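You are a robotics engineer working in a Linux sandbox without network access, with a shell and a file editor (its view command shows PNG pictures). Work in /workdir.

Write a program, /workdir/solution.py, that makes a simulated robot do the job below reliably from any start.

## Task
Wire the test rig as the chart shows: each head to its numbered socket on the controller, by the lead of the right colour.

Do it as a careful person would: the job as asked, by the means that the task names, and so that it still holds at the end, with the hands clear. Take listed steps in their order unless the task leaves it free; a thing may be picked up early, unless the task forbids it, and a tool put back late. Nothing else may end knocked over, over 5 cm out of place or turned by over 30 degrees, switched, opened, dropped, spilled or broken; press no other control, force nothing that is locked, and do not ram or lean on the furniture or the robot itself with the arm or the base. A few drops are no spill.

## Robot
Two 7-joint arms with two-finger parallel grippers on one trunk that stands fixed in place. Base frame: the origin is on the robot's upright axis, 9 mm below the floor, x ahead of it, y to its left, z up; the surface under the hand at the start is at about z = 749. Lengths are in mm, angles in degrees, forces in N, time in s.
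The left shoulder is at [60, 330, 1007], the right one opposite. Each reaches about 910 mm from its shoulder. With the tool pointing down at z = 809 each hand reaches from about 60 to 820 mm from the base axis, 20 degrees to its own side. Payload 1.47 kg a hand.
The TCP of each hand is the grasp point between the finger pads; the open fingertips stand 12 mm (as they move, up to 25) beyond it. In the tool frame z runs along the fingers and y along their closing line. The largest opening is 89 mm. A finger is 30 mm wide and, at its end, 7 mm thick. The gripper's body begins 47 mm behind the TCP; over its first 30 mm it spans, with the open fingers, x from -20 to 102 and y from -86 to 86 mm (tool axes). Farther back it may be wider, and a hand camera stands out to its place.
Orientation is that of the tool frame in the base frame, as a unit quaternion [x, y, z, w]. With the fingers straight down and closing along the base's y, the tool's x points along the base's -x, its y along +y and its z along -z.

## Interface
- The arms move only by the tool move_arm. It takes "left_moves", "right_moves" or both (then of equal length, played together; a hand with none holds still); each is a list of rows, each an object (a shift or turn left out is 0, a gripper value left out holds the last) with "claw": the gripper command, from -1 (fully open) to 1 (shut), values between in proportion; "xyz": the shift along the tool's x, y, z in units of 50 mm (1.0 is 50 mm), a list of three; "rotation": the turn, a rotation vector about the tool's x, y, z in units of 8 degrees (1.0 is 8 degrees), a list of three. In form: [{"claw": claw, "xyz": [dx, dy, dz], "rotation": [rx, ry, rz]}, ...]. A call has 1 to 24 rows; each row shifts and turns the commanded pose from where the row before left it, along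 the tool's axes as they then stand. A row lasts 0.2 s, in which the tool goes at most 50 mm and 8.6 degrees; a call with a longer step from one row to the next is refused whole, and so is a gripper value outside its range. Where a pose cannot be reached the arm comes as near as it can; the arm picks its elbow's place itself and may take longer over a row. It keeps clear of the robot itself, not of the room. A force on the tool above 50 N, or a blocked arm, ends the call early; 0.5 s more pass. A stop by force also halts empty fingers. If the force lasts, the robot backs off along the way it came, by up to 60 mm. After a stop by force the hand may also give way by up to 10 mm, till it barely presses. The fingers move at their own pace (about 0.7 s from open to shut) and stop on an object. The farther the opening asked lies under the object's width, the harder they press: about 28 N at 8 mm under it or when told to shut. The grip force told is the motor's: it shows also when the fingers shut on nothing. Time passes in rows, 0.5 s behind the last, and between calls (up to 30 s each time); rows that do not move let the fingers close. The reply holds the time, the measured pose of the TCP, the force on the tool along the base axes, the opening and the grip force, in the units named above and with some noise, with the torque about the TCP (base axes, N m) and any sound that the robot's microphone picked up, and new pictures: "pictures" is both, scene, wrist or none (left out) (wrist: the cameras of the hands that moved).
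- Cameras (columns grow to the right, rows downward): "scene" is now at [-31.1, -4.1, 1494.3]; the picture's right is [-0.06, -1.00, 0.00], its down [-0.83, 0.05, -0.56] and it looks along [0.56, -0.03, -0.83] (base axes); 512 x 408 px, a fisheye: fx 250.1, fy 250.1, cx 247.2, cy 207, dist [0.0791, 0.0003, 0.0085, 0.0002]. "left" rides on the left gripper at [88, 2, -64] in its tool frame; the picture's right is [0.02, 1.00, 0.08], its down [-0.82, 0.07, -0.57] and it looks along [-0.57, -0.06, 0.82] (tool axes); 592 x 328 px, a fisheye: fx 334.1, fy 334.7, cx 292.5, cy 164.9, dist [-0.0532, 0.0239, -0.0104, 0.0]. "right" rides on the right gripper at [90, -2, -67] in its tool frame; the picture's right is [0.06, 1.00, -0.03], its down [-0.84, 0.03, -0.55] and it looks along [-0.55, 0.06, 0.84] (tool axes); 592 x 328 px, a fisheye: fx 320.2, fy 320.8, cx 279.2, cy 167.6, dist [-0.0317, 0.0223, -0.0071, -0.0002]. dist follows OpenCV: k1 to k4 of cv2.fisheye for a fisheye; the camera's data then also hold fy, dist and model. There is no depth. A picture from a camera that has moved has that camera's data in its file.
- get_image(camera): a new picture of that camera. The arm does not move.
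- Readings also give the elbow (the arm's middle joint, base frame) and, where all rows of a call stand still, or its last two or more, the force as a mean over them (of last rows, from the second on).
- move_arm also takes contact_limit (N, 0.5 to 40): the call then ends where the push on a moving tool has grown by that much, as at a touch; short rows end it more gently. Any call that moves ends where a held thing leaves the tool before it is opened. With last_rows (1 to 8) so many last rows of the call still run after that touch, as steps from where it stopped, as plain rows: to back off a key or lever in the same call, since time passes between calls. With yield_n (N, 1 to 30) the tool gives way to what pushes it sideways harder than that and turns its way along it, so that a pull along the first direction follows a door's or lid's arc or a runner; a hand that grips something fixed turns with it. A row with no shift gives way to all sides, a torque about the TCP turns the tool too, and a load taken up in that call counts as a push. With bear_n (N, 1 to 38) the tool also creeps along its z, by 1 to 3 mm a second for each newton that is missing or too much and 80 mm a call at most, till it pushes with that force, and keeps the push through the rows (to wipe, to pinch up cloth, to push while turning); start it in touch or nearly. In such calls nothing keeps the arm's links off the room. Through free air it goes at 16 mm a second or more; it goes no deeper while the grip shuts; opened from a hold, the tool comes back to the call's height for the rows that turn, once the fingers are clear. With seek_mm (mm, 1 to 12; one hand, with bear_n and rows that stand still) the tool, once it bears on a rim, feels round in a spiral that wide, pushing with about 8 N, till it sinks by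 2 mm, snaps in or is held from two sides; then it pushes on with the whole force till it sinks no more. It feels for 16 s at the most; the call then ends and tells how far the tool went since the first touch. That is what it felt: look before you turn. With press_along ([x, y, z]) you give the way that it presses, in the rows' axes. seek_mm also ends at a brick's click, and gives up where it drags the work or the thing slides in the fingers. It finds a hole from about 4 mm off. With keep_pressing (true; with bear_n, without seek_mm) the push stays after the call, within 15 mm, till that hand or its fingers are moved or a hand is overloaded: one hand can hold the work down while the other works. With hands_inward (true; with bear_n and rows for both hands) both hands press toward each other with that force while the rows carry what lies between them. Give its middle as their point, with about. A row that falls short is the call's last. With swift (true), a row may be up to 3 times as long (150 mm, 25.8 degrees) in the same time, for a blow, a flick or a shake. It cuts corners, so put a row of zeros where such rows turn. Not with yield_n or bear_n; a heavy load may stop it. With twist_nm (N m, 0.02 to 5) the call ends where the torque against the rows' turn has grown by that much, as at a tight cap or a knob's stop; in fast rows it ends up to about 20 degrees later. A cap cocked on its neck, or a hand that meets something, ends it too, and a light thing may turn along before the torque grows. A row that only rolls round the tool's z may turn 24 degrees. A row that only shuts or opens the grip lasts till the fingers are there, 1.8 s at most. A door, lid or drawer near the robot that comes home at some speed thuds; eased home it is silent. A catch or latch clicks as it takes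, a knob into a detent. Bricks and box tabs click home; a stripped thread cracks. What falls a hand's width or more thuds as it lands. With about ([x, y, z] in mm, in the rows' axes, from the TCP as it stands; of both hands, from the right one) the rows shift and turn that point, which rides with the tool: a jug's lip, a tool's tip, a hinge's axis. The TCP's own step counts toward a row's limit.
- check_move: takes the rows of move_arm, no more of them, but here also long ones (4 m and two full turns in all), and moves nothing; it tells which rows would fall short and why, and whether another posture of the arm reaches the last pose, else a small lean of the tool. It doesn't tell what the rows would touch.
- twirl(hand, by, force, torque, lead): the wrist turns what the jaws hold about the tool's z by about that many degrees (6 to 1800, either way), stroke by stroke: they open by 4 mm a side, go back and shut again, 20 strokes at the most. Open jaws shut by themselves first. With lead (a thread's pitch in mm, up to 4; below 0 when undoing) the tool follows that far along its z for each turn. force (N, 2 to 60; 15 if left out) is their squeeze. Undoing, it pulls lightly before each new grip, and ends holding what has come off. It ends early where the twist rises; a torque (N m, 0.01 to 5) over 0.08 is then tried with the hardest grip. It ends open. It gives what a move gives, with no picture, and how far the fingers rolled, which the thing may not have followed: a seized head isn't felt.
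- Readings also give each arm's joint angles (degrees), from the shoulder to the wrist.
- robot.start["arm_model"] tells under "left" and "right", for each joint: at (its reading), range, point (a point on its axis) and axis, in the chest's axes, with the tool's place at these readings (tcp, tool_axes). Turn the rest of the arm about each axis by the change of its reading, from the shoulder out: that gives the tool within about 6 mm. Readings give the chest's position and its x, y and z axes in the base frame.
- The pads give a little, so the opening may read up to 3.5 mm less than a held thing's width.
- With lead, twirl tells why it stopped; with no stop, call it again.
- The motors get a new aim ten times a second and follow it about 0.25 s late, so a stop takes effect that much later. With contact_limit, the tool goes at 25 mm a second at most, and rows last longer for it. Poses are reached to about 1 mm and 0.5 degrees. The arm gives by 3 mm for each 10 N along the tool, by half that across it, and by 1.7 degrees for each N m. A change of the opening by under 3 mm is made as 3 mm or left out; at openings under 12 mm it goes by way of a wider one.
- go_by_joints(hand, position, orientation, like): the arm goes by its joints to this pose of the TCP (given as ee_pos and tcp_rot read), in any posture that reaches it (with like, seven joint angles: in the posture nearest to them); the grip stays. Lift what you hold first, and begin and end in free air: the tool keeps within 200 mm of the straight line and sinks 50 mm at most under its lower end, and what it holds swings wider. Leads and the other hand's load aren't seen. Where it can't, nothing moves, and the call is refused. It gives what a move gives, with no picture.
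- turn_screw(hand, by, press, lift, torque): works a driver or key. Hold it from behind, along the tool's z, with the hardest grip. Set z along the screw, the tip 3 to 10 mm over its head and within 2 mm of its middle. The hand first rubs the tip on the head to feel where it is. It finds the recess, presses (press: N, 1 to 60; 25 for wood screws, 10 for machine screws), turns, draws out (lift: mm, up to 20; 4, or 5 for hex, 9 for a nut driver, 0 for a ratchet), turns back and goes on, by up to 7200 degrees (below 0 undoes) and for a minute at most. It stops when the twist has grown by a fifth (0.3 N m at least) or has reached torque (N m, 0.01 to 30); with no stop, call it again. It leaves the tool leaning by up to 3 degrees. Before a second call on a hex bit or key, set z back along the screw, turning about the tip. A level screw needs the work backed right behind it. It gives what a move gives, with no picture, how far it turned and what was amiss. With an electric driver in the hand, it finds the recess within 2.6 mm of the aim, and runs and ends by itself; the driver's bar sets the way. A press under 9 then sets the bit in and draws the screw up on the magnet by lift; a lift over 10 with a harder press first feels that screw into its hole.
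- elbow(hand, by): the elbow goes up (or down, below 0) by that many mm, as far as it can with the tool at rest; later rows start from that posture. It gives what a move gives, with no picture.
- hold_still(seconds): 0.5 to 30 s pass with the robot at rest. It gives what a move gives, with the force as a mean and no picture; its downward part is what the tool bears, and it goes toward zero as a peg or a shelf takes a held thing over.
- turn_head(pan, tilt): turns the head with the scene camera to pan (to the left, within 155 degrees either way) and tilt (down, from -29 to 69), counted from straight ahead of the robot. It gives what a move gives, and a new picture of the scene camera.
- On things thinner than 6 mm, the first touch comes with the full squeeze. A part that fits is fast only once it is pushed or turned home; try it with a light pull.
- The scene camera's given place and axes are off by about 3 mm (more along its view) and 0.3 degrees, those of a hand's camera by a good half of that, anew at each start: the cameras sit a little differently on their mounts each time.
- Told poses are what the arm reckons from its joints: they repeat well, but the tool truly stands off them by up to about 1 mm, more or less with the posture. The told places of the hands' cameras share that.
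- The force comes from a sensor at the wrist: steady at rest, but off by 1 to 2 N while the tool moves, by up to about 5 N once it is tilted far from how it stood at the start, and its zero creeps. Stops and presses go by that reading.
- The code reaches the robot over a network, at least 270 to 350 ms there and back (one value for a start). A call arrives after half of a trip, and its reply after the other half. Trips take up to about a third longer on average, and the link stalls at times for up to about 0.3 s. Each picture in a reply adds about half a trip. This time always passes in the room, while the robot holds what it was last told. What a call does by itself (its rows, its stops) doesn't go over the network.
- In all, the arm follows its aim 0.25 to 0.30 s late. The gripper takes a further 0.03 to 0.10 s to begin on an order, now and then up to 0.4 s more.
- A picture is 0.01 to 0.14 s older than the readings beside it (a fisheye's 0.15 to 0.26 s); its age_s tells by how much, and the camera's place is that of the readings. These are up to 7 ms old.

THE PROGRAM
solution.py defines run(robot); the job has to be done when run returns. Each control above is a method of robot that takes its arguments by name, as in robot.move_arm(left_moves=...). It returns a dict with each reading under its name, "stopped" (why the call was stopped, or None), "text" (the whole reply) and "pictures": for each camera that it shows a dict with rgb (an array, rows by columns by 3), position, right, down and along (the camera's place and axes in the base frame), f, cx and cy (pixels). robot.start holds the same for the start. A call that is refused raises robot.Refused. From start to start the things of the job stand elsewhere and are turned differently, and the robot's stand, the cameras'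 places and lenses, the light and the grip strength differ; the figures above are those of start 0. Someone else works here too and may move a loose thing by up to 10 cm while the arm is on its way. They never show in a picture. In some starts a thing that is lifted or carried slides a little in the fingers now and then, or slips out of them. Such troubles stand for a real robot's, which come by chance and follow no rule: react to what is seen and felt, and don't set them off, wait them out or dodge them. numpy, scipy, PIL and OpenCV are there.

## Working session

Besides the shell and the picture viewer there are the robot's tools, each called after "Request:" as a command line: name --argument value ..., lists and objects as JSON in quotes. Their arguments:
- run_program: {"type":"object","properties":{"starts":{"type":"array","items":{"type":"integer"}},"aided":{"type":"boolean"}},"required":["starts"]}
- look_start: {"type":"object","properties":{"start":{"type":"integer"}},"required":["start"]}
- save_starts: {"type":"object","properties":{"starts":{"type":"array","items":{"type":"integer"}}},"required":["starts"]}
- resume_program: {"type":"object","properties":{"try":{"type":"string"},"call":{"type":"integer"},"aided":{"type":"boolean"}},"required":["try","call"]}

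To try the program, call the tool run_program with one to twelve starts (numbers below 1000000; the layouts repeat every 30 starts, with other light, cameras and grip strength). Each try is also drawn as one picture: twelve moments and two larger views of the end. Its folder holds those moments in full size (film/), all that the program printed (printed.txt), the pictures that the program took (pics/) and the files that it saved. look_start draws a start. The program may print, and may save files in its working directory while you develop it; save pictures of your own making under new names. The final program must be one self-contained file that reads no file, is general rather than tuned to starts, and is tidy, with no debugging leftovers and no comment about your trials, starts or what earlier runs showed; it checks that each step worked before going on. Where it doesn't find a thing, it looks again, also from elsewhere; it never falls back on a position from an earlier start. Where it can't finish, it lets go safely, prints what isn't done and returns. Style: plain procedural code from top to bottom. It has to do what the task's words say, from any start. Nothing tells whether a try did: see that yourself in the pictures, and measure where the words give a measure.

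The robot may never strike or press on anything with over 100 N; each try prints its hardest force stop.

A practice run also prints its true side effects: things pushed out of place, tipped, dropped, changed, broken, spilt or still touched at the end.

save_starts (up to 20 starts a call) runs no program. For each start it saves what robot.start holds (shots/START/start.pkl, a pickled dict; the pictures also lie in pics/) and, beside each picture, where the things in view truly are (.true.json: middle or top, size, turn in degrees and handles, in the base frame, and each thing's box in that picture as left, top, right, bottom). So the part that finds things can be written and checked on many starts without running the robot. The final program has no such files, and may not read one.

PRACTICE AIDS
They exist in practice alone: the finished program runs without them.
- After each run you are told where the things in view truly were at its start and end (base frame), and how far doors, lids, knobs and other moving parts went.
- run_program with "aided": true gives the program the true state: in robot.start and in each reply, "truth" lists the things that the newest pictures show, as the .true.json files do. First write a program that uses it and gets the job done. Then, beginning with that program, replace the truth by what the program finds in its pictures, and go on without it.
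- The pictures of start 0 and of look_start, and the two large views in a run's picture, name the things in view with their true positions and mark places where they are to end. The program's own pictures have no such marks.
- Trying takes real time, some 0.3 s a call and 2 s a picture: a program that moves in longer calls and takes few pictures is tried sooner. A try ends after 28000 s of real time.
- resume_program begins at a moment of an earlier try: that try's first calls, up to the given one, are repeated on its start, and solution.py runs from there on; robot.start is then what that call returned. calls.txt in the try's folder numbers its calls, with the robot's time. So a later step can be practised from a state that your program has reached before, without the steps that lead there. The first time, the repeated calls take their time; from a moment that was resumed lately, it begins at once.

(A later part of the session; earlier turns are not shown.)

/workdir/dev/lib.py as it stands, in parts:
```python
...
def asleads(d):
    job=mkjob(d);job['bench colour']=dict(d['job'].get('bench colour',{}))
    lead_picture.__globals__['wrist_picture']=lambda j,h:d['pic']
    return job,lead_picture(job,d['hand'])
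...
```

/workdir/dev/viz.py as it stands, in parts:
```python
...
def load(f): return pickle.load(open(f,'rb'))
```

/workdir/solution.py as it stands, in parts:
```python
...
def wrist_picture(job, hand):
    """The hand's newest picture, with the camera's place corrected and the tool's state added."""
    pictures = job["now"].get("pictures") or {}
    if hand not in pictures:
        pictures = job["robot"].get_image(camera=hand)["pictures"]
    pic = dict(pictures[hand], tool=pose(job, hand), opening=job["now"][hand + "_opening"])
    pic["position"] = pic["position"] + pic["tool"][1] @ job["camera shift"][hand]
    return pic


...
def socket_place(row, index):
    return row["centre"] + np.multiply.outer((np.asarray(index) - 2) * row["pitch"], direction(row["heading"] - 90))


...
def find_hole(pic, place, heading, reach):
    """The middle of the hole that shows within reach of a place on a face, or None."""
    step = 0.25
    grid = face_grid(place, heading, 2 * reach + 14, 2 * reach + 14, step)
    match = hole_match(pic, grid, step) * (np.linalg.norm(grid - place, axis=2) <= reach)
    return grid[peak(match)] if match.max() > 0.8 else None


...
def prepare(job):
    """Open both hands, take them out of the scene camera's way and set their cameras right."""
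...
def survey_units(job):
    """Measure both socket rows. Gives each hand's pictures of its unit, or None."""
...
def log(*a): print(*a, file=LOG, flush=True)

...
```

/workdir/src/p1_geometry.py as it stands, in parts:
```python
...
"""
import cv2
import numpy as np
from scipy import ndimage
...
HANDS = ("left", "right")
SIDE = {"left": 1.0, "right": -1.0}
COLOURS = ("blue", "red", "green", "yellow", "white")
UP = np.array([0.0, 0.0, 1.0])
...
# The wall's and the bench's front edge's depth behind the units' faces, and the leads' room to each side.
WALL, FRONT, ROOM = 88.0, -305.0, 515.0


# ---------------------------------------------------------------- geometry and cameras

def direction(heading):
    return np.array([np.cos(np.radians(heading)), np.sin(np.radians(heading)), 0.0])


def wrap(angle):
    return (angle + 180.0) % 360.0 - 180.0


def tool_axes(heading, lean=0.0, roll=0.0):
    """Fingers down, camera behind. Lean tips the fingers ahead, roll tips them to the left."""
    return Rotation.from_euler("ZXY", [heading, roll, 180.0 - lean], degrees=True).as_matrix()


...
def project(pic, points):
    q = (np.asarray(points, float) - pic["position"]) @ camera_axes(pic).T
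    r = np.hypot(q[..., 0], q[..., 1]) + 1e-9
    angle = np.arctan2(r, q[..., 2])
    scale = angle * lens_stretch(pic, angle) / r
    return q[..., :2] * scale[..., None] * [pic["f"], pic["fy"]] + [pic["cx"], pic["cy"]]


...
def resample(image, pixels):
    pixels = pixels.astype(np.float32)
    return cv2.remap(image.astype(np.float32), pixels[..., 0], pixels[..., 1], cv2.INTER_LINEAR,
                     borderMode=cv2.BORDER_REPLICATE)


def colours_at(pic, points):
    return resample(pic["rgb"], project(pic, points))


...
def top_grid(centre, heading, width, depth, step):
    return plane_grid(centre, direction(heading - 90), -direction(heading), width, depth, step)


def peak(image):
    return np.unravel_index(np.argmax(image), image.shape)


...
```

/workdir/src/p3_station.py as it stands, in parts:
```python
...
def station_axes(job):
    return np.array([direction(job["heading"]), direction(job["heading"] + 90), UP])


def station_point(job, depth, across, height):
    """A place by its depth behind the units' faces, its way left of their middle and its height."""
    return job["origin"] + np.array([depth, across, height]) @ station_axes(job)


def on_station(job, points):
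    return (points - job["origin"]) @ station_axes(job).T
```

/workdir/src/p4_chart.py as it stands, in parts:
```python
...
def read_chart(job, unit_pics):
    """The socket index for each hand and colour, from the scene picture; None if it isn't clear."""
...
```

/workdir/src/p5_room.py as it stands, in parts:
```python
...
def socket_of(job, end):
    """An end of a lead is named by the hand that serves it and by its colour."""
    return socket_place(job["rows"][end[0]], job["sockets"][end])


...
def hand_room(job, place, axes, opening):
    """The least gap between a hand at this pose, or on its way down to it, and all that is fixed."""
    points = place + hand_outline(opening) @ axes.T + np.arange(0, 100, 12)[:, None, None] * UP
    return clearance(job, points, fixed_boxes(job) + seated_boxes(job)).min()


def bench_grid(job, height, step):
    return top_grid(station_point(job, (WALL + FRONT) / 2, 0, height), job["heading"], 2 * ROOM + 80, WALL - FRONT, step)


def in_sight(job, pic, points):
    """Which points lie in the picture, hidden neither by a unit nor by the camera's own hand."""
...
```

View /workdir/tmp/a.png

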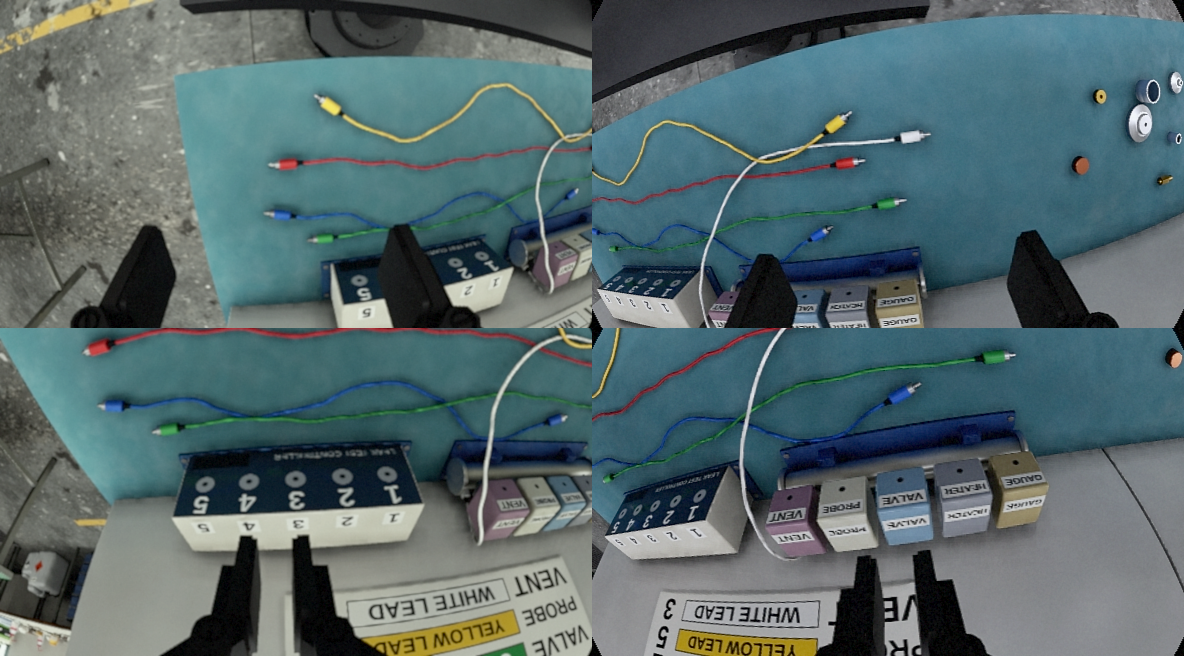

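```bash
cd /workdir && cat > src/p2_motion.py <<'E'
# ---------------------------------------------------------------- moving the arms

def pose(job, hand):
    reading = job["now"]
    return np.array(reading[hand + "_ee_pos"], float), Rotation.from_quat(reading[hand + "_tcp_rot"]).as_matrix()


def claw(opening):
    return float(np.clip(1 - opening / 44.4, -1, 1))


def tool_angles(hand, axes):
    """Heading, lean and roll. The heading is counted the way round that this hand's wrist can turn."""
    heading, roll, tip = Rotation.from_matrix(axes).as_euler("ZXY", degrees=True)
    return np.array([wrap(heading - 125 * SIDE[hand]) + 125 * SIDE[hand], wrap(180 - tip), roll])


def path_rows(job, hand, path, stride, swing=7.5):
    rows = []
    place, axes = pose(job, hand)
    for goal, goal_axes in path:
        angles = tool_angles(hand, axes)
        turn = tool_angles(hand, goal_axes) - angles
        size = np.hypot(abs(turn[0]) + abs(turn[1]), turn[2])
        count = int(max(1, np.ceil(np.linalg.norm(goal - place) / stride), np.ceil(size / swing)))
        for i in range(count):
            following = tool_axes(*(angles + turn * (i + 1) / count))
            rows.append({"xyz": (axes.T @ (goal - place) / count / 50).tolist(),
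                         "rotation": (Rotation.from_matrix(axes.T @ following).as_rotvec(degrees=True) / 8).tolist()})
            axes = following
        place = goal
    return rows


def play(job, rows, **options):
    """Run the hands' rows, in as many calls as they take. False if something stopped them."""
    length = max(len(hand_rows) for hand_rows in rows.values())
    rows = {hand: hand_rows + [{}] * (length - len(hand_rows)) for hand, hand_rows in rows.items()}
    for first in range(0, length, 24):
        arguments = {hand + "_moves": hand_rows[first:first + 24] for hand, hand_rows in rows.items()}
        arguments.update(options)
        if first + 24 < length:
            arguments.pop("pictures", None)
        job["now"] = job["robot"].move_arm(**arguments)
        if job["now"]["stopped"]:
            return False
    return True


def move(job, paths, stride=45.0, opening=None, settle=False, **options):
    """Take each hand through its list of poses. False if something stopped the move."""
    rows = {hand: path_rows(job, hand, path, stride) for hand, path in paths.items()}
    for hand_rows in rows.values():
        if settle or "pictures" in options:
            hand_rows += [{}, {}]
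        if opening is not None:
            hand_rows[0]["claw"] = claw(opening)
    return play(job, rows, **options)


def set_fingers(job, hand, opening):
    play(job, {hand: [{"claw": claw(opening)}, {}]})
    return job["now"][hand + "_opening"]


def in_reach(job, hand, path):
    rows = path_rows(job, hand, path, 120.0, 40.0)
    return "every row is in reach" in job["robot"].check_move(**{hand + "_moves": rows})["text"]


def wrist_picture(job, hand):
    """The hand's newest picture, with the camera's place corrected and the tool's state added."""
    pictures = job["now"].get("pictures") or {}
    if hand not in pictures:
        pictures = job["robot"].get_image(camera=hand)["pictures"]
    pic = dict(pictures[hand], tool=pose(job, hand), opening=job["now"][hand + "_opening"])
    pic["position"] = pic["position"] + pic["tool"][1] @ job["camera shift"][hand]
    return pic


E
cat > src/p6_leads.py <<'E'
# ---------------------------------------------------------------- seeing the leads
# A plug or a piece of cable is given as x, y, z of its middle and the heading and rise of its axis.

# Points on each kind of piece: along the axis, radius, and degrees round from the camera's side.
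PIECE_POINTS = {
    "plug": {"body": [(s, 6.8, a) for s in (-13.5, -9, -3, 3, 8) for a in (-48, 0, 48)],
             "beside": [(s, r, a) for s, r in ((-18, 7), (-12, 9), (-3, 9), (6, 9), (19, 5.5)) for a in (-90, 90)],
             "boot": [(s, 3.5, a) for s in (-22.5, -20, -17.5) for a in (-35, 0, 35)],
             "tail": [(s, 2.5, 0) for s in (-27, -30)],
             "collar": [(12, 5.5, a) for a in (-48, 0, 48)]},
    "cable": {"body": [(s, 2.5, a) for s in range(-18, 19, 6) for a in (-50, 0, 50)],
              "beside": [(s, r, a) for s in range(-18, 19, 6) for r in (3.8, 6) for a in (-90, 90)]},
}


def ramp(values, low, high):
    return np.clip((values - low) / (high - low), 0, 1)


def lead_picture(job, hand):
    """A hand's picture, with maps of how much each pixel looks like each lead colour, or black."""
    pic = wrist_picture(job, hand)
    grid = bench_grid(job, 0, 6.0)
    seen = in_sight(job, pic, grid)
    if seen.sum() > 100:
        job["bench colour"][hand] = np.log(np.median(colours_at(pic, grid)[seen], axis=0) + 8)
    bench = job["bench colour"][hand]
    logs = np.log(ndimage.gaussian_filter(pic["rgb"].astype(np.float32), (0.6, 0.6, 0)) + 8)
    r, g, b = np.moveaxis(logs, 2, 0)
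    most, least = logs.max(axis=2), logs.min(axis=2)
    pic["maps"] = {"blue": ramp(np.exp(logs - bench) @ [-0.5, -0.5, 1.0], 0.14, 0.36),
                   "red": ramp(r - np.maximum(g, b), 0.35, 0.75),
                   "green": ramp(g - np.maximum(r, b), 0.12, 0.42),
                   "yellow": ramp(np.minimum(r, g) - b - np.abs(r - g), 0.1, 0.5),
                   "white": ramp(least - bench[1], 0.1, 0.5) * ramp(most - least, 0.5, 0.3),
                   "black": ramp(most - bench.max(), -0.5, -1.2)}
    return pic


def axis_of(piece):
    heading, rise = np.radians(piece[..., 3]), np.radians(piece[..., 4])
    return np.stack([np.cos(heading) * np.cos(rise), np.sin(heading) * np.cos(rise), np.sin(rise)], axis=-1)


def piece_at(centre, axis):
    return np.array([*centre, *np.degrees([np.arctan2(axis[1], axis[0]), np.arctan2(axis[2], np.hypot(*axis[:2]))])])


def piece_match(pic, kind, colour, pieces):
    """From 0 to 1: how well the picture bears out each of these pieces."""
    centres, axes = pieces[:, None, :3], axis_of(pieces)[:, None]
    sides = np.cross(axes, pic["position"] - centres)
    sides /= np.linalg.norm(sides, axis=2, keepdims=True)
    share = {}
    for part, spots in PIECE_POINTS[kind].items():
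        along, radius, angle = np.array(spots, float).T[..., None]
        outward = np.cos(np.radians(angle)) * np.cross(sides, axes) + np.sin(np.radians(angle)) * sides
        pixels = project(pic, centres + along * axes + radius * outward)
        share[part] = resample(pic["maps"]["black" if part == "boot" else colour], pixels).mean(axis=1)
    match = share["body"] ** 2 * (1 - share["beside"]) ** 1.5
    if kind == "plug":
        match *= (0.15 + 0.85 * share["boot"]) * (0.8 + 0.2 * share["tail"])
        match *= 1 - (0.1 if colour == "white" else 0.4) * share["collar"]
    return match


def fit_piece(pic, kind, colour, piece, reach):
    """The best match within reach (along, across, up, heading, rise) of a first guess, and that piece."""
    offsets = np.random.default_rng(0).uniform(-1, 1, (500, 5)) * reach
    offsets[:, :3] = offsets[:, :3] @ [axis_of(piece), direction(piece[3] + 90), UP]
    offsets[0] = 0
    for shrink in 0.6 ** np.arange(6):
        pieces = piece + offsets * shrink
        matches = piece_match(pic, kind, colour, pieces)
        piece = pieces[np.argsort(matches)[-1 if shrink > 0.5 else -8:]].mean(axis=0)
    return matches.max(), piece


def find_plugs(job, pic, colour):
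    """The plugs of a colour that show in a picture, as (match, plug) and as if they lay on the bench."""
    grid = bench_grid(job, PLUG_RADIUS, 1.5)
    thick = ndimage.gaussian_filter(resample(pic["maps"][colour], project(pic, grid)), 3.0)
    spots = grid[(thick > 0.42) & (thick == ndimage.maximum_filter(thick, 7)) & (thick < 0.995)]
    found = []
    for spot in spots[in_sight(job, pic, spots)]:
        plugs = np.array([[*(spot + shift * direction(heading)), heading, 0]
                          for heading in range(0, 360, 10) for shift in (-3, 0, 3, 6, 9)])
        matches = piece_match(pic, "plug", colour, plugs)
        if matches.max() > 0.1:
            match, plug = fit_piece(pic, "plug", colour, plugs[np.argmax(matches)], [4, 4, 0, 15, 0])
            seated = [seated_plug(job, end)[:3] for end in job["seated"] if end[1] == colour]
            loose = all(np.linalg.norm(project(pic, plug[:3]) - project(pic, place)) > 15 for place in seated)
            if match > 0.2 and loose and in_sight(job, pic, plug[:3] + np.outer([-20, -3], axis_of(plug))).all():
                found.append((match, plug))
    return found


def seated_plug(job, end):
    heading = job["rows"][end[0]]["heading"]
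    return np.array([*(socket_of(job, end) - COLLAR * direction(heading)), heading, 0])


def loose_plugs(job, pics):
    """The plug for each end that isn't seated, as far as the pictures show one."""
    plugs = {}
    for colour in COLOURS:
        hands = [hand for hand in HANDS if (hand, colour) not in job["seated"]]
        found = [item for pic in pics for item in find_plugs(job, pic, colour)] if hands else []
        distinct = []
        for _, plug in sorted(found, key=lambda item: -item[0]):
            if len(distinct) < len(hands) and all(np.linalg.norm((plug - other)[:3]) > 90 for other in distinct):
                distinct.append(plug)
        if len(distinct) == 1 and len(hands) == 2 and on_station(job, distinct[0][:3])[1] < 0:
            hands = ["right"]
        plugs.update({(hand, colour): plug for hand, plug in zip(hands, sorted(distinct, key=lambda plug: -plug[1]))})
    return plugs


def cable_points(job, pics, colour):
    """Points along a cable, each at the least height at which the other pictures bear it out."""
    grid = bench_grid(job, CABLE_RADIUS, 1.5)
    heights = np.arange(0.0, 170.0, 2.0)
    points = [np.empty((0, 3))]
    for pic in pics:
        thick = ndimage.gaussian_filter(resample(pic["maps"][colour], project(pic, grid)), 1.7)
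        spots = grid[(thick > 0.35) & (thick < 0.97) & (thick >= ndimage.rank_filter(thick, -3, 3))]
        spots = spots[in_sight(job, pic, spots)][:, None]
        if len(spots) == 0:
            continue
        rays = spots + (pic["position"] - spots) * heights[:, None] / (pic["position"] - spots)[..., 2:]
        support = np.zeros(rays.shape[:2]) - heights / 300
        for other in pics:
            if other is not pic:
                support += in_sight(job, other, rays) * (2 * resample(other["maps"][colour], project(other, rays)) - 0.9)
        points.append(rays[np.arange(len(rays)), support.argmax(axis=1)][support.max(axis=1) > 0.3])
    return np.concatenate(points)


def cable_pieces(points):
    """Short, fairly straight and level pieces of a cable."""
    pieces = []
    for point in points[np.unique(np.round(points / 8), axis=0, return_index=True)[1]]:
        near = points[np.linalg.norm(points - point, axis=1) < 20]
        if len(near) >= 15:
            _, spread, axes = np.linalg.svd((near - near.mean(axis=0)) / len(near) ** 0.5, full_matrices=False)
            if spread[0] > 9 and spread[1] < 3.5 and abs(axes[0, 2]) < 0.6:
                pieces.append(piece_at(near.mean(axis=0), axes[0]))
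    return pieces


def crowded(job, pics, colour, piece):
    """Whether another lead lies where the fingers come down, in each picture that shows the place."""
    grid = top_grid(piece[:3] - 4 * axis_of(piece), piece[3], GRIP_GAP + 14, 36, 2.0)
    shares = [sum(resample(pic["maps"][other], project(pic, grid)).mean() for other in COLOURS if other != colour)
              for pic in pics if in_sight(job, pic, piece[None, :3])[0]]
    return min(shares, default=0) > 0.04


def survey_leads(job):
    """Pictures of the bench from two places for each hand, a little elsewhere each time."""
    job["surveys"] += 1
    shift = (0, 45, -35)[job["surveys"] % 3]
    pics = []
    for depth, across, height, turn in ((-240, 230 - shift, 330, 12), (-150 + shift, 230 + shift, 350, 80)):
        move(job, {hand: [(station_point(job, depth, across * SIDE[hand], height),
                           tool_axes(job["heading"] + turn * SIDE[hand]))] for hand in HANDS},
             opening=0, pictures="wrist")
        pics += [lead_picture(job, hand) for hand in HANDS]
    return pics


E
cat > src/p7_handling.py <<'E'
# ---------------------------------------------------------------- taking and laying down

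def other_hand(hand):
    return HANDS[1 - HANDS.index(hand)]


def parked(job, hand):
    return station_point(job, -190, 400 * SIDE[hand], 340), tool_axes(job["heading"] + 60 * SIDE[hand])


def lifted(job, place, axes, height=CLEAR_HEIGHT):
    return np.array([*place[:2], max(place[2], job["origin"][2] + height)]), axes


def grasp_poses(job, kind, piece):
    """The poses with room for the hand in which the fingers stand on both sides of a piece."""
    for roll in (0, 6, -6, 12, -12) if kind == "plug" else (0,):
        axes = tool_axes(piece[3], np.clip(piece[4], -30, 30), roll)
        place = piece[:3] - GRIP_BACK * axis_of(piece) - (FINGERTIP - RADIUS[kind]) * axes[:, 2]
        if hand_room(job, place, axes, GRIP_GAP) > 2.5:
            yield place, axes


def choose_grasp(job, hand, kind, piece):
    for place, axes in grasp_poses(job, kind, piece):
        if in_reach(job, hand, [lifted(job, place, axes), (place - 5 * UP, axes)]):
            return place, axes
    return None


def spot_again(job, hand, kind, colour, piece):
    """The piece as the hand's newest picture shows it, at the height that was assumed for it."""
    pic = lead_picture(job, hand)
    if kind == "plug":
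        found = [item for item in find_plugs(job, pic, colour) if np.linalg.norm((item[1] - piece)[:2]) < 130]
    else:
        found = [fit_piece(pic, kind, colour, piece, [0, 20, 0, 25, 0])]
    match, piece = max(found, key=lambda item: item[0], default=(0, None))
    note("spot", kind, round(float(match), 2), piece)
    return (pic["position"], piece) if match > 0.25 else None


def cross_sightings(job, kind, first, second):
    """The piece that two sightings agree on, each a camera's place and a piece; None if there is none."""
    normals = [np.cross(axis_of(piece), piece[:3] - camera) for camera, piece in (first, second)]
    camera, piece = second
    ray = piece[:3] - camera
    centre = camera + ray * ((first[0] - camera) @ normals[0]) / (ray @ normals[0])
    axis = np.cross(*normals)
    crossed = piece_at(centre, axis * np.sign(axis @ axis_of(piece)))
    lying = job["origin"][2] + RADIUS[kind]
    note("crossed", crossed, "over lying", round(centre[2] - lying, 1))
    if abs(centre[2] - lying) < 6:
        return piece_at(camera + ray * (lying - camera[2]) / ray[2], direction(piece[3]))
    return crossed if 0 < centre[2] - lying < 170 and abs(crossed[4]) < 50 else None


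def take(job, hand, kind, colour, piece):
    """Look at a piece from aside and from above, and shut the fingers on it.

    Gives where its middle then is in the tool's frame and whether the grip is a clean one, or None.
    """
    sightings = []
    for height, aside in ((CLEAR_HEIGHT - 20, 95), (70, 0)):
        grasp = choose_grasp(job, hand, kind, piece)
        if grasp is None:
            note("no grasp")
            return None
        side = direction(piece[3] + 90)
        view = (grasp[0] + height * UP - aside * side * np.sign(side @ direction(job["heading"])), grasp[1])
        paths = {hand: [view]}
        if aside:
            paths[other_hand(hand)] = [parked(job, other_hand(hand))]
        else:
            paths[hand].insert(0, lifted(job, *view))
        if not move(job, paths, opening=GRIP_GAP, settle=True):
            return None
        sightings.append(spot_again(job, hand, kind, colour, piece))
        if sightings[-1] is None:
            return None
        piece = sightings[-1][1]
    piece = cross_sightings(job, kind, *sightings)
    grasp = None if piece is None else choose_grasp(job, hand, kind, piece)
    if grasp is None:
        note("no grasp")
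        return None
    place, axes = grasp
    if not move(job, {hand: [(place - back * axes[:, 2], axes) for back in (40, 14)]}, stride=15):
        return None
    touched = not move(job, {hand: [(place + 7 * axes[:, 2], axes)]}, stride=3, contact_limit=4)
    short = (place - pose(job, hand)[0]) @ axes[:, 2]
    if touched:
        play(job, {hand: [{"xyz": [0, 0, -0.6 / 50]}]})
    opening = set_fingers(job, hand, 0)
    place, axes = pose(job, hand)
    held = (piece[:3] - place) @ axes * [1, 0, 1]
    note("grip", hand, colour, "touched", touched, "short", round(short, 1), "opening", opening, "held", held, "angles", tool_angles(hand, axes))
    if opening < (1.0 if kind == "cable" else 3.0):
        return None
    return held, 11.8 < opening < 14.8 and held[2] < FINGERTIP - 2


def let_go(job, hand):
    set_fingers(job, hand, GRIP_GAP + 6)
    place, axes = pose(job, hand)
    clear = place - 30 * axes[:, 2]
    move(job, {hand: [(clear, axes), lifted(job, clear, axes)]}, stride=30, settle=True)


def free_spot(job, pics, end):
    """A place on the bench for a plug to lie, clear of the other leads and within its lead's length."""
    hand, colour = end
    grid = top_grid(station_point(job, -165, 300 * SIDE[hand], PLUG_RADIUS), job["heading"], 380, 240, 2.0)
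    taken = np.zeros(grid.shape[:2], bool)
    for pic in pics:
        leads = np.max([pic["maps"][other] for other in COLOURS if other != colour], axis=0)
        taken |= (resample(leads, project(pic, grid)) > 0.5) & in_sight(job, pic, grid)
    gaps = ndimage.minimum_filter(2.0 * ndimage.distance_transform_edt(~taken), (1, 25))
    score = np.minimum(gaps, 45) - 0.1 * np.linalg.norm(grid - grid.mean(axis=(0, 1)), axis=2)
    far_end = (other_hand(hand), colour)
    if far_end in job["seated"]:
        score -= np.maximum(np.linalg.norm(grid - socket_of(job, far_end), axis=2) - 520, 0)
    return grid[28:-28, 25:-25][peak(score[28:-28, 25:-25])]


def lay_down(job, hand, spot, length):
    """Lift what the hand holds and lay it out so that the plug, this far along the cable, lands at a spot."""
    place, axes = pose(job, hand)
    outward = job["heading"] + 90 * SIDE[hand]
    height = np.clip(length + 60, CLEAR_HEIGHT, 300)
    over = lifted(job, spot - min(length, 60) * direction(outward), tool_axes(outward), height)
    down = spot - 0.8 * length * direction(outward) + (FINGERTIP + 2) * UP
    move(job, {hand: [lifted(job, place, axes, height), over]}, contact_limit=7)
    if np.linalg.norm(pose(job, hand)[0] - over[0]) > 30:
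        place = on_station(job, pose(job, hand)[0])
        down = station_point(job, np.clip(place[0], -230, -110), place[1] - 20 * SIDE[hand], FINGERTIP + 9)
        move(job, {hand: [lifted(job, down, pose(job, hand)[1], place[2])]})
    move(job, {hand: [(down + 20 * UP, pose(job, hand)[1])]}, stride=20)
    move(job, {hand: [(down, pose(job, hand)[1])]}, contact_limit=4)
    let_go(job, hand)


# ---------------------------------------------------------------- plugging in

def looks_seated(job, pic, end):
    match, plug = fit_piece(pic, "plug", end[1], seated_plug(job, end), [6, 3, 0, 12, 0])
    miss = plug - seated_plug(job, end)
    note("seated?", end, round(float(match), 2), miss)
    return match > 0.15 and np.linalg.norm(miss[:3]) < 6 and abs(miss[3]) < 15


def plug_in(job, end, held):
    """Carry a held plug to its socket and push it home. If that fails, the hand backs off with it."""
    hand = end[0]
    heading = job["rows"][hand]["heading"]
    socket, ahead = socket_of(job, end), direction(heading)

    def before(gap):
        return socket - (PIN + gap) * ahead - axes @ held, axes

    for roll in (0, 10, -10, 20, -20, 30, -30):
        axes = tool_axes(heading, 0, roll)
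        path = [lifted(job, *pose(job, hand)), lifted(job, *before(25)), (before(16)[0] + 25 * UP, axes), before(16)]
        if in_reach(job, hand, path + [before(-30)]):
            break
    else:
        return False
    if not move(job, {hand: path}, stride=30, pictures="wrist"):
        return False
    hole = find_hole(wrist_picture(job, hand), socket, heading, 5)
    note("front", "roll", roll, "err", pose(job, hand)[0] - before(16)[0], "hole", None if hole is None else hole - socket)
    socket = socket if hole is None else hole
    home = False
    for force, seek in ((24, 4), (32, 7)):
        if home or not 11.8 < job["now"][hand + "_opening"] < 14.8:
            break
        move(job, {hand: [before(3)]}, stride=6, settle=True)
        play(job, {hand: [{}] * 4}, bear_n=force, seek_mm=seek, press_along=(ahead @ axes).tolist())
        home = "snap" in job["now"]["text"]
        note("pushed", force, "snap", home, "rel", (pose(job, hand)[0] - before(COLLAR - PIN)[0]) @ station_axes(job).T)
    if not home:
        move(job, {hand: [before(25), lifted(job, *before(25))]}, stride=15)
    return home


E
cat > src/p8_main.py <<'E'
# ---------------------------------------------------------------- the job

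def piece_to_pull(job, pics, plugs, end):
    """A free piece of cable near an end, pointing to it, and about how far the plug is from there."""
    hand, colour = end
    far_end = (other_hand(hand), colour)
    far = plugs[far_end][:3] if far_end in plugs else socket_of(job, far_end)
    ranked = []
    for piece in cable_pieces(cable_points(job, pics, colour)):
        onward = plugs[end][:3] - piece[:3] if end in plugs else piece[:3] - far
        length = np.linalg.norm(onward) if end in plugs else LEAD_LENGTH - np.linalg.norm(onward)
        ranked.append((length, piece_at(piece[:3], axis_of(piece) * np.sign(axis_of(piece) @ onward))))
    for length, piece in sorted(ranked, key=lambda item: item[0]):
        if length > 45 and not crowded(job, pics, colour, piece) and choose_grasp(job, hand, "cable", piece):
            return piece, min(length, 260)
    return None


def next_step(job, pics):
    """The most pressing thing that can be done: (end, kind of piece to take, piece, its way to the plug).

    Plugs out of the hand's reach are first drawn out by their cables. Then come the plugs that
    later leads would cover or push off the bench. What has been tried moves down the list.
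    """
    plugs = loose_plugs(job, pics)
    steps = []
    for end in sorted(set(job["sockets"]) - job["seated"]):
        job["unseen"][end] = 0 if end in plugs else job["unseen"][end] + 1
        if end not in plugs:
            steps.append((0.5 if job["unseen"][end] > 1 else 6.0, end, "cable"))
        elif next(grasp_poses(job, "plug", plugs[end]), None) is None:
            steps.append((0.0, end, "cable"))
        else:
            depth = on_station(job, plugs[end][:3])[0]
            rank = 1 + min(-depth, depth - FRONT + 50) / 300 + 1.5 * crowded(job, pics, end[1], plugs[end])
            steps += [(rank, end, "plug"), (3.5, end, "cable")]
    note("plugs", {e[0][0] + e[1][0]: np.r_[on_station(job, p[:3])[:2], wrap(p[3])].astype(int).tolist() for e, p in plugs.items()}, [(round(float(r), 1), e[0][0] + e[1][0], k[0]) for r, e, k in sorted(steps) if r != 3.5])
    for _, end, kind in sorted((rank + 1.2 * job["tries"][end, kind], end, kind) for rank, end, kind in steps):
        if kind == "cable":
            found = piece_to_pull(job, pics, plugs, end)
        else:
            found = (plugs[end], 0) if choose_grasp(job, end[0], kind, plugs[end]) else None
        if found is not None:
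            job["tries"][end, kind] += 1
            return (end, kind, *found)
    return None


def do_step(job, pics, end, kind, piece, length):
    hand, colour = end
    note("STEP", end, kind, on_station(job, piece[:3]), piece[3:], round(length))
    grip = take(job, hand, kind, colour, piece)
    if grip is None:
        let_go(job, hand)
    elif kind == "plug" and grip[1] and plug_in(job, end, grip[0]):
        let_go(job, hand)
        if looks_seated(job, lead_picture(job, hand), end):
            job["seated"].add(end)
    elif job["now"][hand + "_opening"] > 1.0:
        lay_down(job, hand, free_spot(job, pics, end), length)
    else:
        let_go(job, hand)


def check_sockets(job):
    """Look over both rows once more, and keep as seated only what shows so."""
    confirmed = set()
    for index in (1, 3, 0, 4, 2):
        if confirmed == job["seated"]:
            break
        move(job, {hand: [(socket_place(row, index) - 30 * direction(row["heading"]) + 140 * UP,
                           tool_axes(row["heading"] + 10 * SIDE[hand], 10))] for hand, row in job["rows"].items()},
             opening=0, pictures="wrist")
        pics = {hand: lead_picture(job, hand) for hand in HANDS}
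        confirmed |= {end for end in job["seated"] - confirmed if looks_seated(job, pics[end[0]], end)}
    job["seated"] = confirmed


def run(robot):
    job = {"robot": robot, "now": robot.start, "camera shift": {hand: np.zeros(3) for hand in HANDS},
           "bench colour": {}, "seated": set(), "surveys": 0, "tries": Counter(), "unseen": Counter()}
    prepare(job)
    unit_pics = survey_units(job)
    job["sockets"] = read_chart(job, unit_pics)
    note(job["rows"], job["origin"], job["sockets"])
    for _ in range(MOST_STEPS):
        pics = survey_leads(job)
        step = next_step(job, pics)
        if step is not None:
            do_step(job, pics, *step)
        if step is None or len(job["seated"]) == len(job["sockets"]):
            check_sockets(job)
        if len(job["seated"]) == len(job["sockets"]):
            break
    move(job, {hand: [parked(job, hand)] for hand in HANDS})
    print("not done:", sorted(set(job["sockets"]) - job["seated"]), "steps", job["surveys"])
E
python - <<'E'
s=open('/workdir/src/p1_geometry.py').read()
s=s.replace('import cv2\n','from collections import Counter\n\nimport cv2\n')
s=s.replace('''88.0, -305.0, 515.0
''','''88.0, -305.0, 515.0

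# A lead: its length, its radii, and the way from a plug's middle to its collar's face and its pin's tip.
LEAD_LENGTH, COLLAR, PIN = 660.0, 15.0, 24.0
RADIUS = {"plug": 6.8, "cable": 2.5}

# A hand: its fingertips beyond the TCP, the opening with which it comes down, how far behind a
# plug's middle it grips, and the height over the bench at which it clears the units.
FINGERTIP, GRIP_GAP, GRIP_BACK, CLEAR_HEIGHT = 26.0, 20.0, 6.0, 175.0
MOST_STEPS = 16
''')
open('/workdir/src/p1_geometry.py','w').write(s)
for f in ('p6_leads','p7_handling'):
    s=open(f'/workdir/src/{f}.py').read().replace('PLUG_RADIUS','RADIUS["plug"]').replace('CABLE_RADIUS','RADIUS["cable"]')
    open(f'/workdir/src/{f}.py','w').write(s)
E
cat > dev/hooks.py <<'E'


# ---- development hooks
import pickle, sys
np.set_printoptions(precision=1, suppress=True, linewidth=250, legacy="1.25")
_n = [0]; _J = [None]; _LOG = open("log.txt", "w")
def note(*a):
    print("%6.1f" % (_J[0]["now"]["time"] if _J[0] else 0), *a, file=_LOG, flush=True)
_wp = wrist_picture
def wrist_picture(job, hand):
    _J[0] = job
    truth = job["now"].get("truth")
    if hand not in (job["now"].get("pictures") or {}):
        r = job["robot"].get_image(camera=hand); truth = r.get("truth")
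        job["now"] = dict(job["now"], pictures=r["pictures"])
    pic = _wp(job, hand)
    _n[0] += 1
    k = 1
    while sys._getframe(k).f_code.co_name.startswith(("<", "lead_picture")): k += 1
    who = sys._getframe(k).f_code.co_name
    pic["id"] = _n[0]; pic["truth"] = truth
    pickle.dump({"pic": pic, "hand": hand, "job": {k: v for k, v in job.items() if k not in ("robot", "now", "scene", "views")}, "time": job["now"]["time"]}, open("w%03d_%s_%s.pkl" % (_n[0], hand, who), "wb"))
    if not who.startswith(("survey", "prepare")):
        p, R = pic["tool"]; c = [t for t in truth or [] if "plug" in t["name"]]
        t = min(c, key=lambda t: np.linalg.norm(t["centre"] - p)) if c else None
        note("  pic", _n[0], who, *([t["name"], t["centre"], "tilt", t.get("tilt"), "in tool", (t["centre"] - p) @ R] if t else []))
    elif who == "survey_leads" and _n[0] and hand == "right": note("  pic", _n[0], who)
    return pic
_play = play
def play(job, rows, **options):
    ok = _play(job, rows, **options)
    r = job["now"]
    out = [l for l in r["text"].split("\n") if not l.startswith(("left", "right", "chest", "head pan", "time", "picture", "truth")) and l.strip()]
    out = [l.split(";")[0][:150] for l in out]
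    if out and not (options.get("contact_limit") == 4 and len(out) == 1 and "as much as was asked" in out[0]): note("    !", sys._getframe(2).f_code.co_name, out)
    return ok
E
cat src/p*.py dev/hooks.py > solution.py; python -c "
import sys,time; sys.path.insert(0,'dev')
from lib import *
import lib
lib.note=print
lib.in_reach=lambda *a:True
for s in (0,5,8):
    ds=[load(f) for f in sorted(glob.glob(f'runs/009_start{s}/w*_over?.pkl'))]
    pics=[asleads(d)[1] for d in ds];job=asleads(ds[0])[0]
    job.update(sockets={(h,c):i for h in HANDS for i,c in enumerate(COLOURS)},tries=Counter(),unseen=Counter())
    for k in range(2):
      t=time.time();st=next_step(job,pics);print(st[:2],on_station(job,st[2][:3]),st[2][3:],st[3],time.time()-t,on_station(job,free_spot(job,pics,st[0])))
      lib.note=lambda *a:0
    lib.note=print
"
```

```text
plugs {'lb': [-9, 191, 76], 'rb': [-178, -401, -155], 'lr': [-212, 361, 138], 'rr': [-236, -239, -101], 'lg': [-12, 264, 67], 'rg': [-16, -356, -92], 'ly': [-93, 263, 26], 'ry': [-43, -333, -117], 'lw': [-257, 248, 109], 'rw': [-213, -383, -87]} [(0.0, 'lb', 'c'), (0.0, 'lg', 'c'), (0.0, 'rg', 'c'), (0.0, 'ry', 'c'), (1.3, 'ly', 'p'), (1.3, 'lw', 'p'), (1.4, 'rr', 'p'), (1.5, 'rw', 'p'), (1.5, 'lr', 'p'), (1.6, 'rb', 'p')]
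(('left', 'blue'), 'cable') [-87.6 -77.1   9.3] [84.  11.3] 260 1.6021490097045898 [-117.   342.     6.8]
(('left', 'green'), 'cable') [-69.7 148.2   3.3] [53.4 -1.6] 129.58798763734194 1.493563175201416 [-117.   340.     6.8]
plugs {'lb': [-169, 316, 102], 'rb': [-123, -318, -109], 'lr': [-239, 346, 64], 'rr': [-256, -253, -23], 'lg': [-16, 227, 91], 'rg': [-9, -370, -30], 'ly': [-210, 227, 92], 'ry': [-167, -399, -42], 'lw': [-109, 425, 79], 'rw': [-33, -210, -69]} [(0.0, 'lg', 'c'), (0.0, 'rw', 'c'), (1.0, 'rg', 'p'), (1.3, 'rr', 'p'), (1.4, 'lw', 'p'), (1.4, 'lr', 'p'), (1.4, 'rb', 'p'), (1.5, 'ly', 'p'), (1.6, 'ry', 'p'), (1.6, 'lb', 'p')]
(('right', 'white'), 'cable') [-68.  196.2   4.1] [-57.2   0.8] 260 1.4379138946533203 [-171.  -300.     6.8]
(('right', 'green'), 'plug') [  -9.6 -370.6    6.8] [329.9   0. ] 0 0.9165105819702148 [-171.  -300.     6.8]
plugs {'lb': [-143, 143, 146], 'lr': [-225, 210, 53], 'rr': [-176, -415, -85], 'lg': [-110, 347, 90], 'rg': [-8, -295, -66], 'ly': [-163, 198, 67], 'ry': [-216, -393, -59], 'lw': [-67, 242, 128], 'rw': [-110, -350, -148]} [(0.0, 'lw', 'c'), (0.0, 'rg', 'c'), (1.4, 'rw', 'p'), (1.4, 'lg', 'p'), (1.4, 'lr', 'p'), (1.5, 'ry', 'p'), (1.5, 'lb', 'p'), (1.5, 'ly', 'p'), (1.6, 'rr', 'p'), (6.0, 'rb', 'c')]
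(('left', 'white'), 'cable') [-59.4 180.8   2.9] [29.  2.] 61.99733158249219 1.1772103309631348 [-165.   300.     6.8]
(('right', 'green'), 'cable') [-105.4  160.9    2.6] [-98.6   0.3] 260 1.1876051425933838 [-153.  -294.     6.8]
```

```bash
cd /workdir && python - <<'E'
s=open('src/p7_handling.py').read()
old=s[s.index('def lay_down'):s.index('# ---------------------------------------------------------------- plugging in')]
new='''def lay_down(job, hand, over, down):
    """Lift what the hand holds, take it to a pose without straining the lead, and set it down."""
    height = on_station(job, over[0])[2]
    if not move(job, {hand: [lifted(job, *pose(job, hand), height), over]}, contact_limit=7):
        depth, across, height = on_station(job, pose(job, hand)[0])
        down = station_point(job, np.clip(depth, -230, -110), across - 20 * SIDE[hand], 0)
        move(job, {hand: [lifted(job, down, pose(job, hand)[1], height)]}, contact_limit=15)
    axes = pose(job, hand)[1]
    move(job, {hand: [lifted(job, down, axes, FINGERTIP + 25)]}, stride=20)
    move(job, {hand: [lifted(job, down, axes, FINGERTIP + 5)]}, contact_limit=4)
    let_go(job, hand)


def move_into_the_open(job, pics, end, length):
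    """With the plug this far along the held lead: lay it at a free spot, or else draw it off the units."""
    hand = end[0]
    if length < 150:
        spot, outward = free_spot(job, pics, end), job["heading"] + 90 * SIDE[hand]
        over = lifted(job, spot - 0.5 * length * direction(outward), tool_axes(outward))
        lay_down(job, hand, over, spot - 0.9 * length * direction(outward))
    else:
        _, across, height = on_station(job, pose(job, hand)[0])
        height += 220 if job["unseen"][end] else 60
        over = station_point(job, -275, across + 30 * SIDE[hand], height), tool_axes(job["heading"] + 60 * SIDE[hand])
        lay_down(job, hand, over, station_point(job, -220, across + 30 * SIDE[hand], 0))


'''
open('src/p7_handling.py','w').write(s.replace(old,new))
s=open('src/p8_main.py').read()
s=s.replace("lay_down(job, hand, free_spot(job, pics, end), length)","move_into_the_open(job, pics, end, length)").replace("min(length, 260)","length")
open('src/p8_main.py','w').write(s)
E
cat src/p*.py dev/hooks.py > solution.py; python -m pyflakes solution.py 2>/dev/null | head
```

```text
(no output)
```

Request:
run_program --starts '[0,6,4]' --aided true

```text
start 0: the program ran to its end; ended at 655 s after 323 calls; force stops 0; side effects: none; picture: runs/010_start0/film.png
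truly, at the start (base frame, mm): blue lead middle [502.0, -119.0, 752.0]; blue plug middle [575.0, 196.0, 756.0], turned 166.0 degrees; blue plug middle [387.0, -391.0, 756.0], turned -70.0 degrees; red lead middle [408.0, 73.0, 752.0]; red plug middle [379.0, 374.0, 756.0], turned -132.0 degrees; red plug middle [335.0, -227.0, 756.0], turned 169.0 degrees; green lead middle [520.0, -33.0, 753.0]; green plug middle [574.0, 269.0, 756.0], turned 159.0 degrees; green plug middle [552.0, -353.0, 756.0], turned 0.0 degrees; yellow lead middle [494.0, -15.0, 753.0]; yellow plug middle [493.0, 271.0, 756.0], turned -62.0 degrees; yellow plug middle [526.0, -327.0, 756.0], turned -33.0 degrees; white lead middle [342.0, -52.0, 753.0]; white plug middle [330.0, 262.0, 756.0], turned -161.0 degrees; white plug middle [354.0, -370.0, 756.0], turned 3.0 degrees
truly, at the end (base frame, mm): blue lead middle [434.0, 77.0, 773.0]; blue plug middle [576.0, 316.0, 842.0], turned -87.0 degrees; blue plug middle [389.0, -220.0, 756.0], turned 10.0 degrees; red lead middle [405.0, 30.0, 772.0]; red plug middle [575.0, 255.0, 843.0], turned -91.0 degrees; red plug middle [386.0, -281.0, 756.0], turned -164.0 degrees; green lead middle [435.0, 16.0, 785.0]; green plug middle [573.0, 195.0, 842.0], turned -92.0 degrees; green plug middle [562.0, -77.0, 810.0], turned -92.0 degrees; yellow lead middle [410.0, -63.0, 767.0]; yellow plug middle [504.0, 174.0, 756.0], turned -81.0 degrees; yellow plug middle [555.0, -291.0, 809.0], turned 141.0 degrees; white lead middle [422.0, -29.0, 780.0]; white plug middle [568.0, 75.0, 842.0], turned -92.0 degrees; white plug middle [558.0, -184.0, 808.0], turned -97.0 degrees; thumb nut middle [378.0, 692.0, 755.0], turned -137.0 degrees
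not done: [('left', 'yellow'), ('right', 'blue'), ('right', 'red')] steps 16

start 6: the program ran to its end; ended at 653 s after 316 calls; force stops 0; side effects: none; picture: runs/010_start6/film.png
truly, at the start (base frame, mm): blue lead middle [400.0, 57.0, 736.0]; blue plug middle [436.0, 355.0, 740.0], turned -171.0 degrees; blue plug middle [424.0, -251.0, 740.0], turned -18.0 degrees; red lead middle [303.0, 78.0, 736.0]; red plug middle [362.0, 385.0, 740.0], turned 158.0 degrees; red plug middle [266.0, -240.0, 740.0], turned 171.0 degrees; green lead middle [532.0, 120.0, 736.0]; green plug middle [551.0, 419.0, 740.0], turned -8.0 degrees; green plug middle [478.0, -177.0, 740.0], turned -176.0 degrees; yellow lead middle [334.0, -40.0, 736.0]; yellow plug middle [372.0, 264.0, 740.0], turned 171.0 degrees; yellow plug middle [294.0, -349.0, 740.0], turned -7.0 degrees; white lead middle [523.0, 202.0, 737.0]; white plug middle [586.0, 513.0, 740.0], turned -165.0 degrees; white plug middle [515.0, -121.0, 740.0], turned 4.0 degrees
truly, at the end (base frame, mm): blue lead middle [442.0, 156.0, 761.0]; blue plug middle [573.0, 387.0, 824.0], turned -91.0 degrees; blue plug middle [532.0, -56.0, 792.0], turned 88.0 degrees; red lead middle [441.0, 93.0, 765.0]; red plug middle [568.0, 329.0, 824.0], turned -90.0 degrees; red plug middle [522.0, -159.0, 792.0], turned -133.0 degrees; green lead middle [378.0, 46.0, 750.0]; green plug middle [534.0, 230.0, 740.0], turned -81.0 degrees; green plug middle [321.0, -214.0, 745.0], turned -168.0 degrees; yellow lead middle [426.0, 37.0, 763.0]; yellow plug middle [557.0, 212.0, 824.0], turned -80.0 degrees; yellow plug middle [518.0, -211.0, 792.0], turned 89.0 degrees; white lead middle [453.0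, 127.0, 749.0]; white plug middle [564.0, 424.0, 740.0], turned -32.0 degrees; white plug middle [523.0, -108.0, 790.0], turned -97.0 degrees; thumb nut middle [447.0, 698.0, 740.0], turned -59.0 degrees
not done: [('left', 'green'), ('left', 'white'), ('right', 'green')] steps 16

start 4: the program ran to its end; ended at 649 s after 324 calls; force stops 0; side effects: none; picture: runs/010_start4/film.png
truly, at the start (base frame, mm): blue lead middle [399.0, -27.0, 742.0]; blue plug middle [410.0, 276.0, 745.0], turned -159.0 degrees; blue plug middle [440.0, -330.0, 745.0], turned -30.0 degrees; red lead middle [258.0, 8.0, 742.0]; red plug middle [254.0, 304.0, 745.0], turned -1.0 degrees; red plug middle [258.0, -303.0, 745.0], turned -160.0 degrees; green lead middle [481.0, 74.0, 742.0]; green plug middle [529.0, 357.0, 745.0], turned -168.0 degrees; green plug middle [470.0, -218.0, 746.0], turned -50.0 degrees; yellow lead middle [301.0, 1.0, 742.0]; yellow plug middle [344.0, 297.0, 746.0], turned -18.0 degrees; yellow plug middle [302.0, -319.0, 745.0], turned -172.0 degrees; white lead middle [354.0, 4.0, 742.0]; white plug middle [387.0, 331.0, 745.0], turned 174.0 degrees; white plug middle [322.0, -323.0, 745.0], turned -6.0 degrees
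truly, at the end (base frame, mm): blue lead middle [411.0, 84.0, 770.0]; blue plug middle [531.0, 334.0, 829.0], turned 82.0 degrees; blue plug middle [500.0, -109.0, 798.0], turned 76.0 degrees; red lead middle [408.0, 40.0, 771.0]; red plug middle [526.0, 276.0, 829.0], turned -82.0 degrees; red plug middle [491.0, -211.0, 797.0], turned -103.0 degrees; green lead middle [382.0, 46.0, 769.0]; green plug middle [523.0, 218.0, 829.0], turned -88.0 degrees; green plug middle [503.0, -58.0, 797.0], turned 102.0 degrees; yellow lead middle [380.0, -40.0, 771.0]; yellow plug middle [519.0, 160.0, 829.0], turned -92.0 degrees; yellow plug middle [488.0, -263.0, 797.0], turned -97.0 degrees; white lead middle [372.0, 2.0, 771.0]; white plug middle [515.0, 103.0, 829.0], turned 82.0 degrees; white plug middle [496.0, -160.0, 797.0], turned -94.0 degrees; thumb nut middle [424.0, 659.0, 745.0], turned -93.0 degrees
not done: [] steps 16
```

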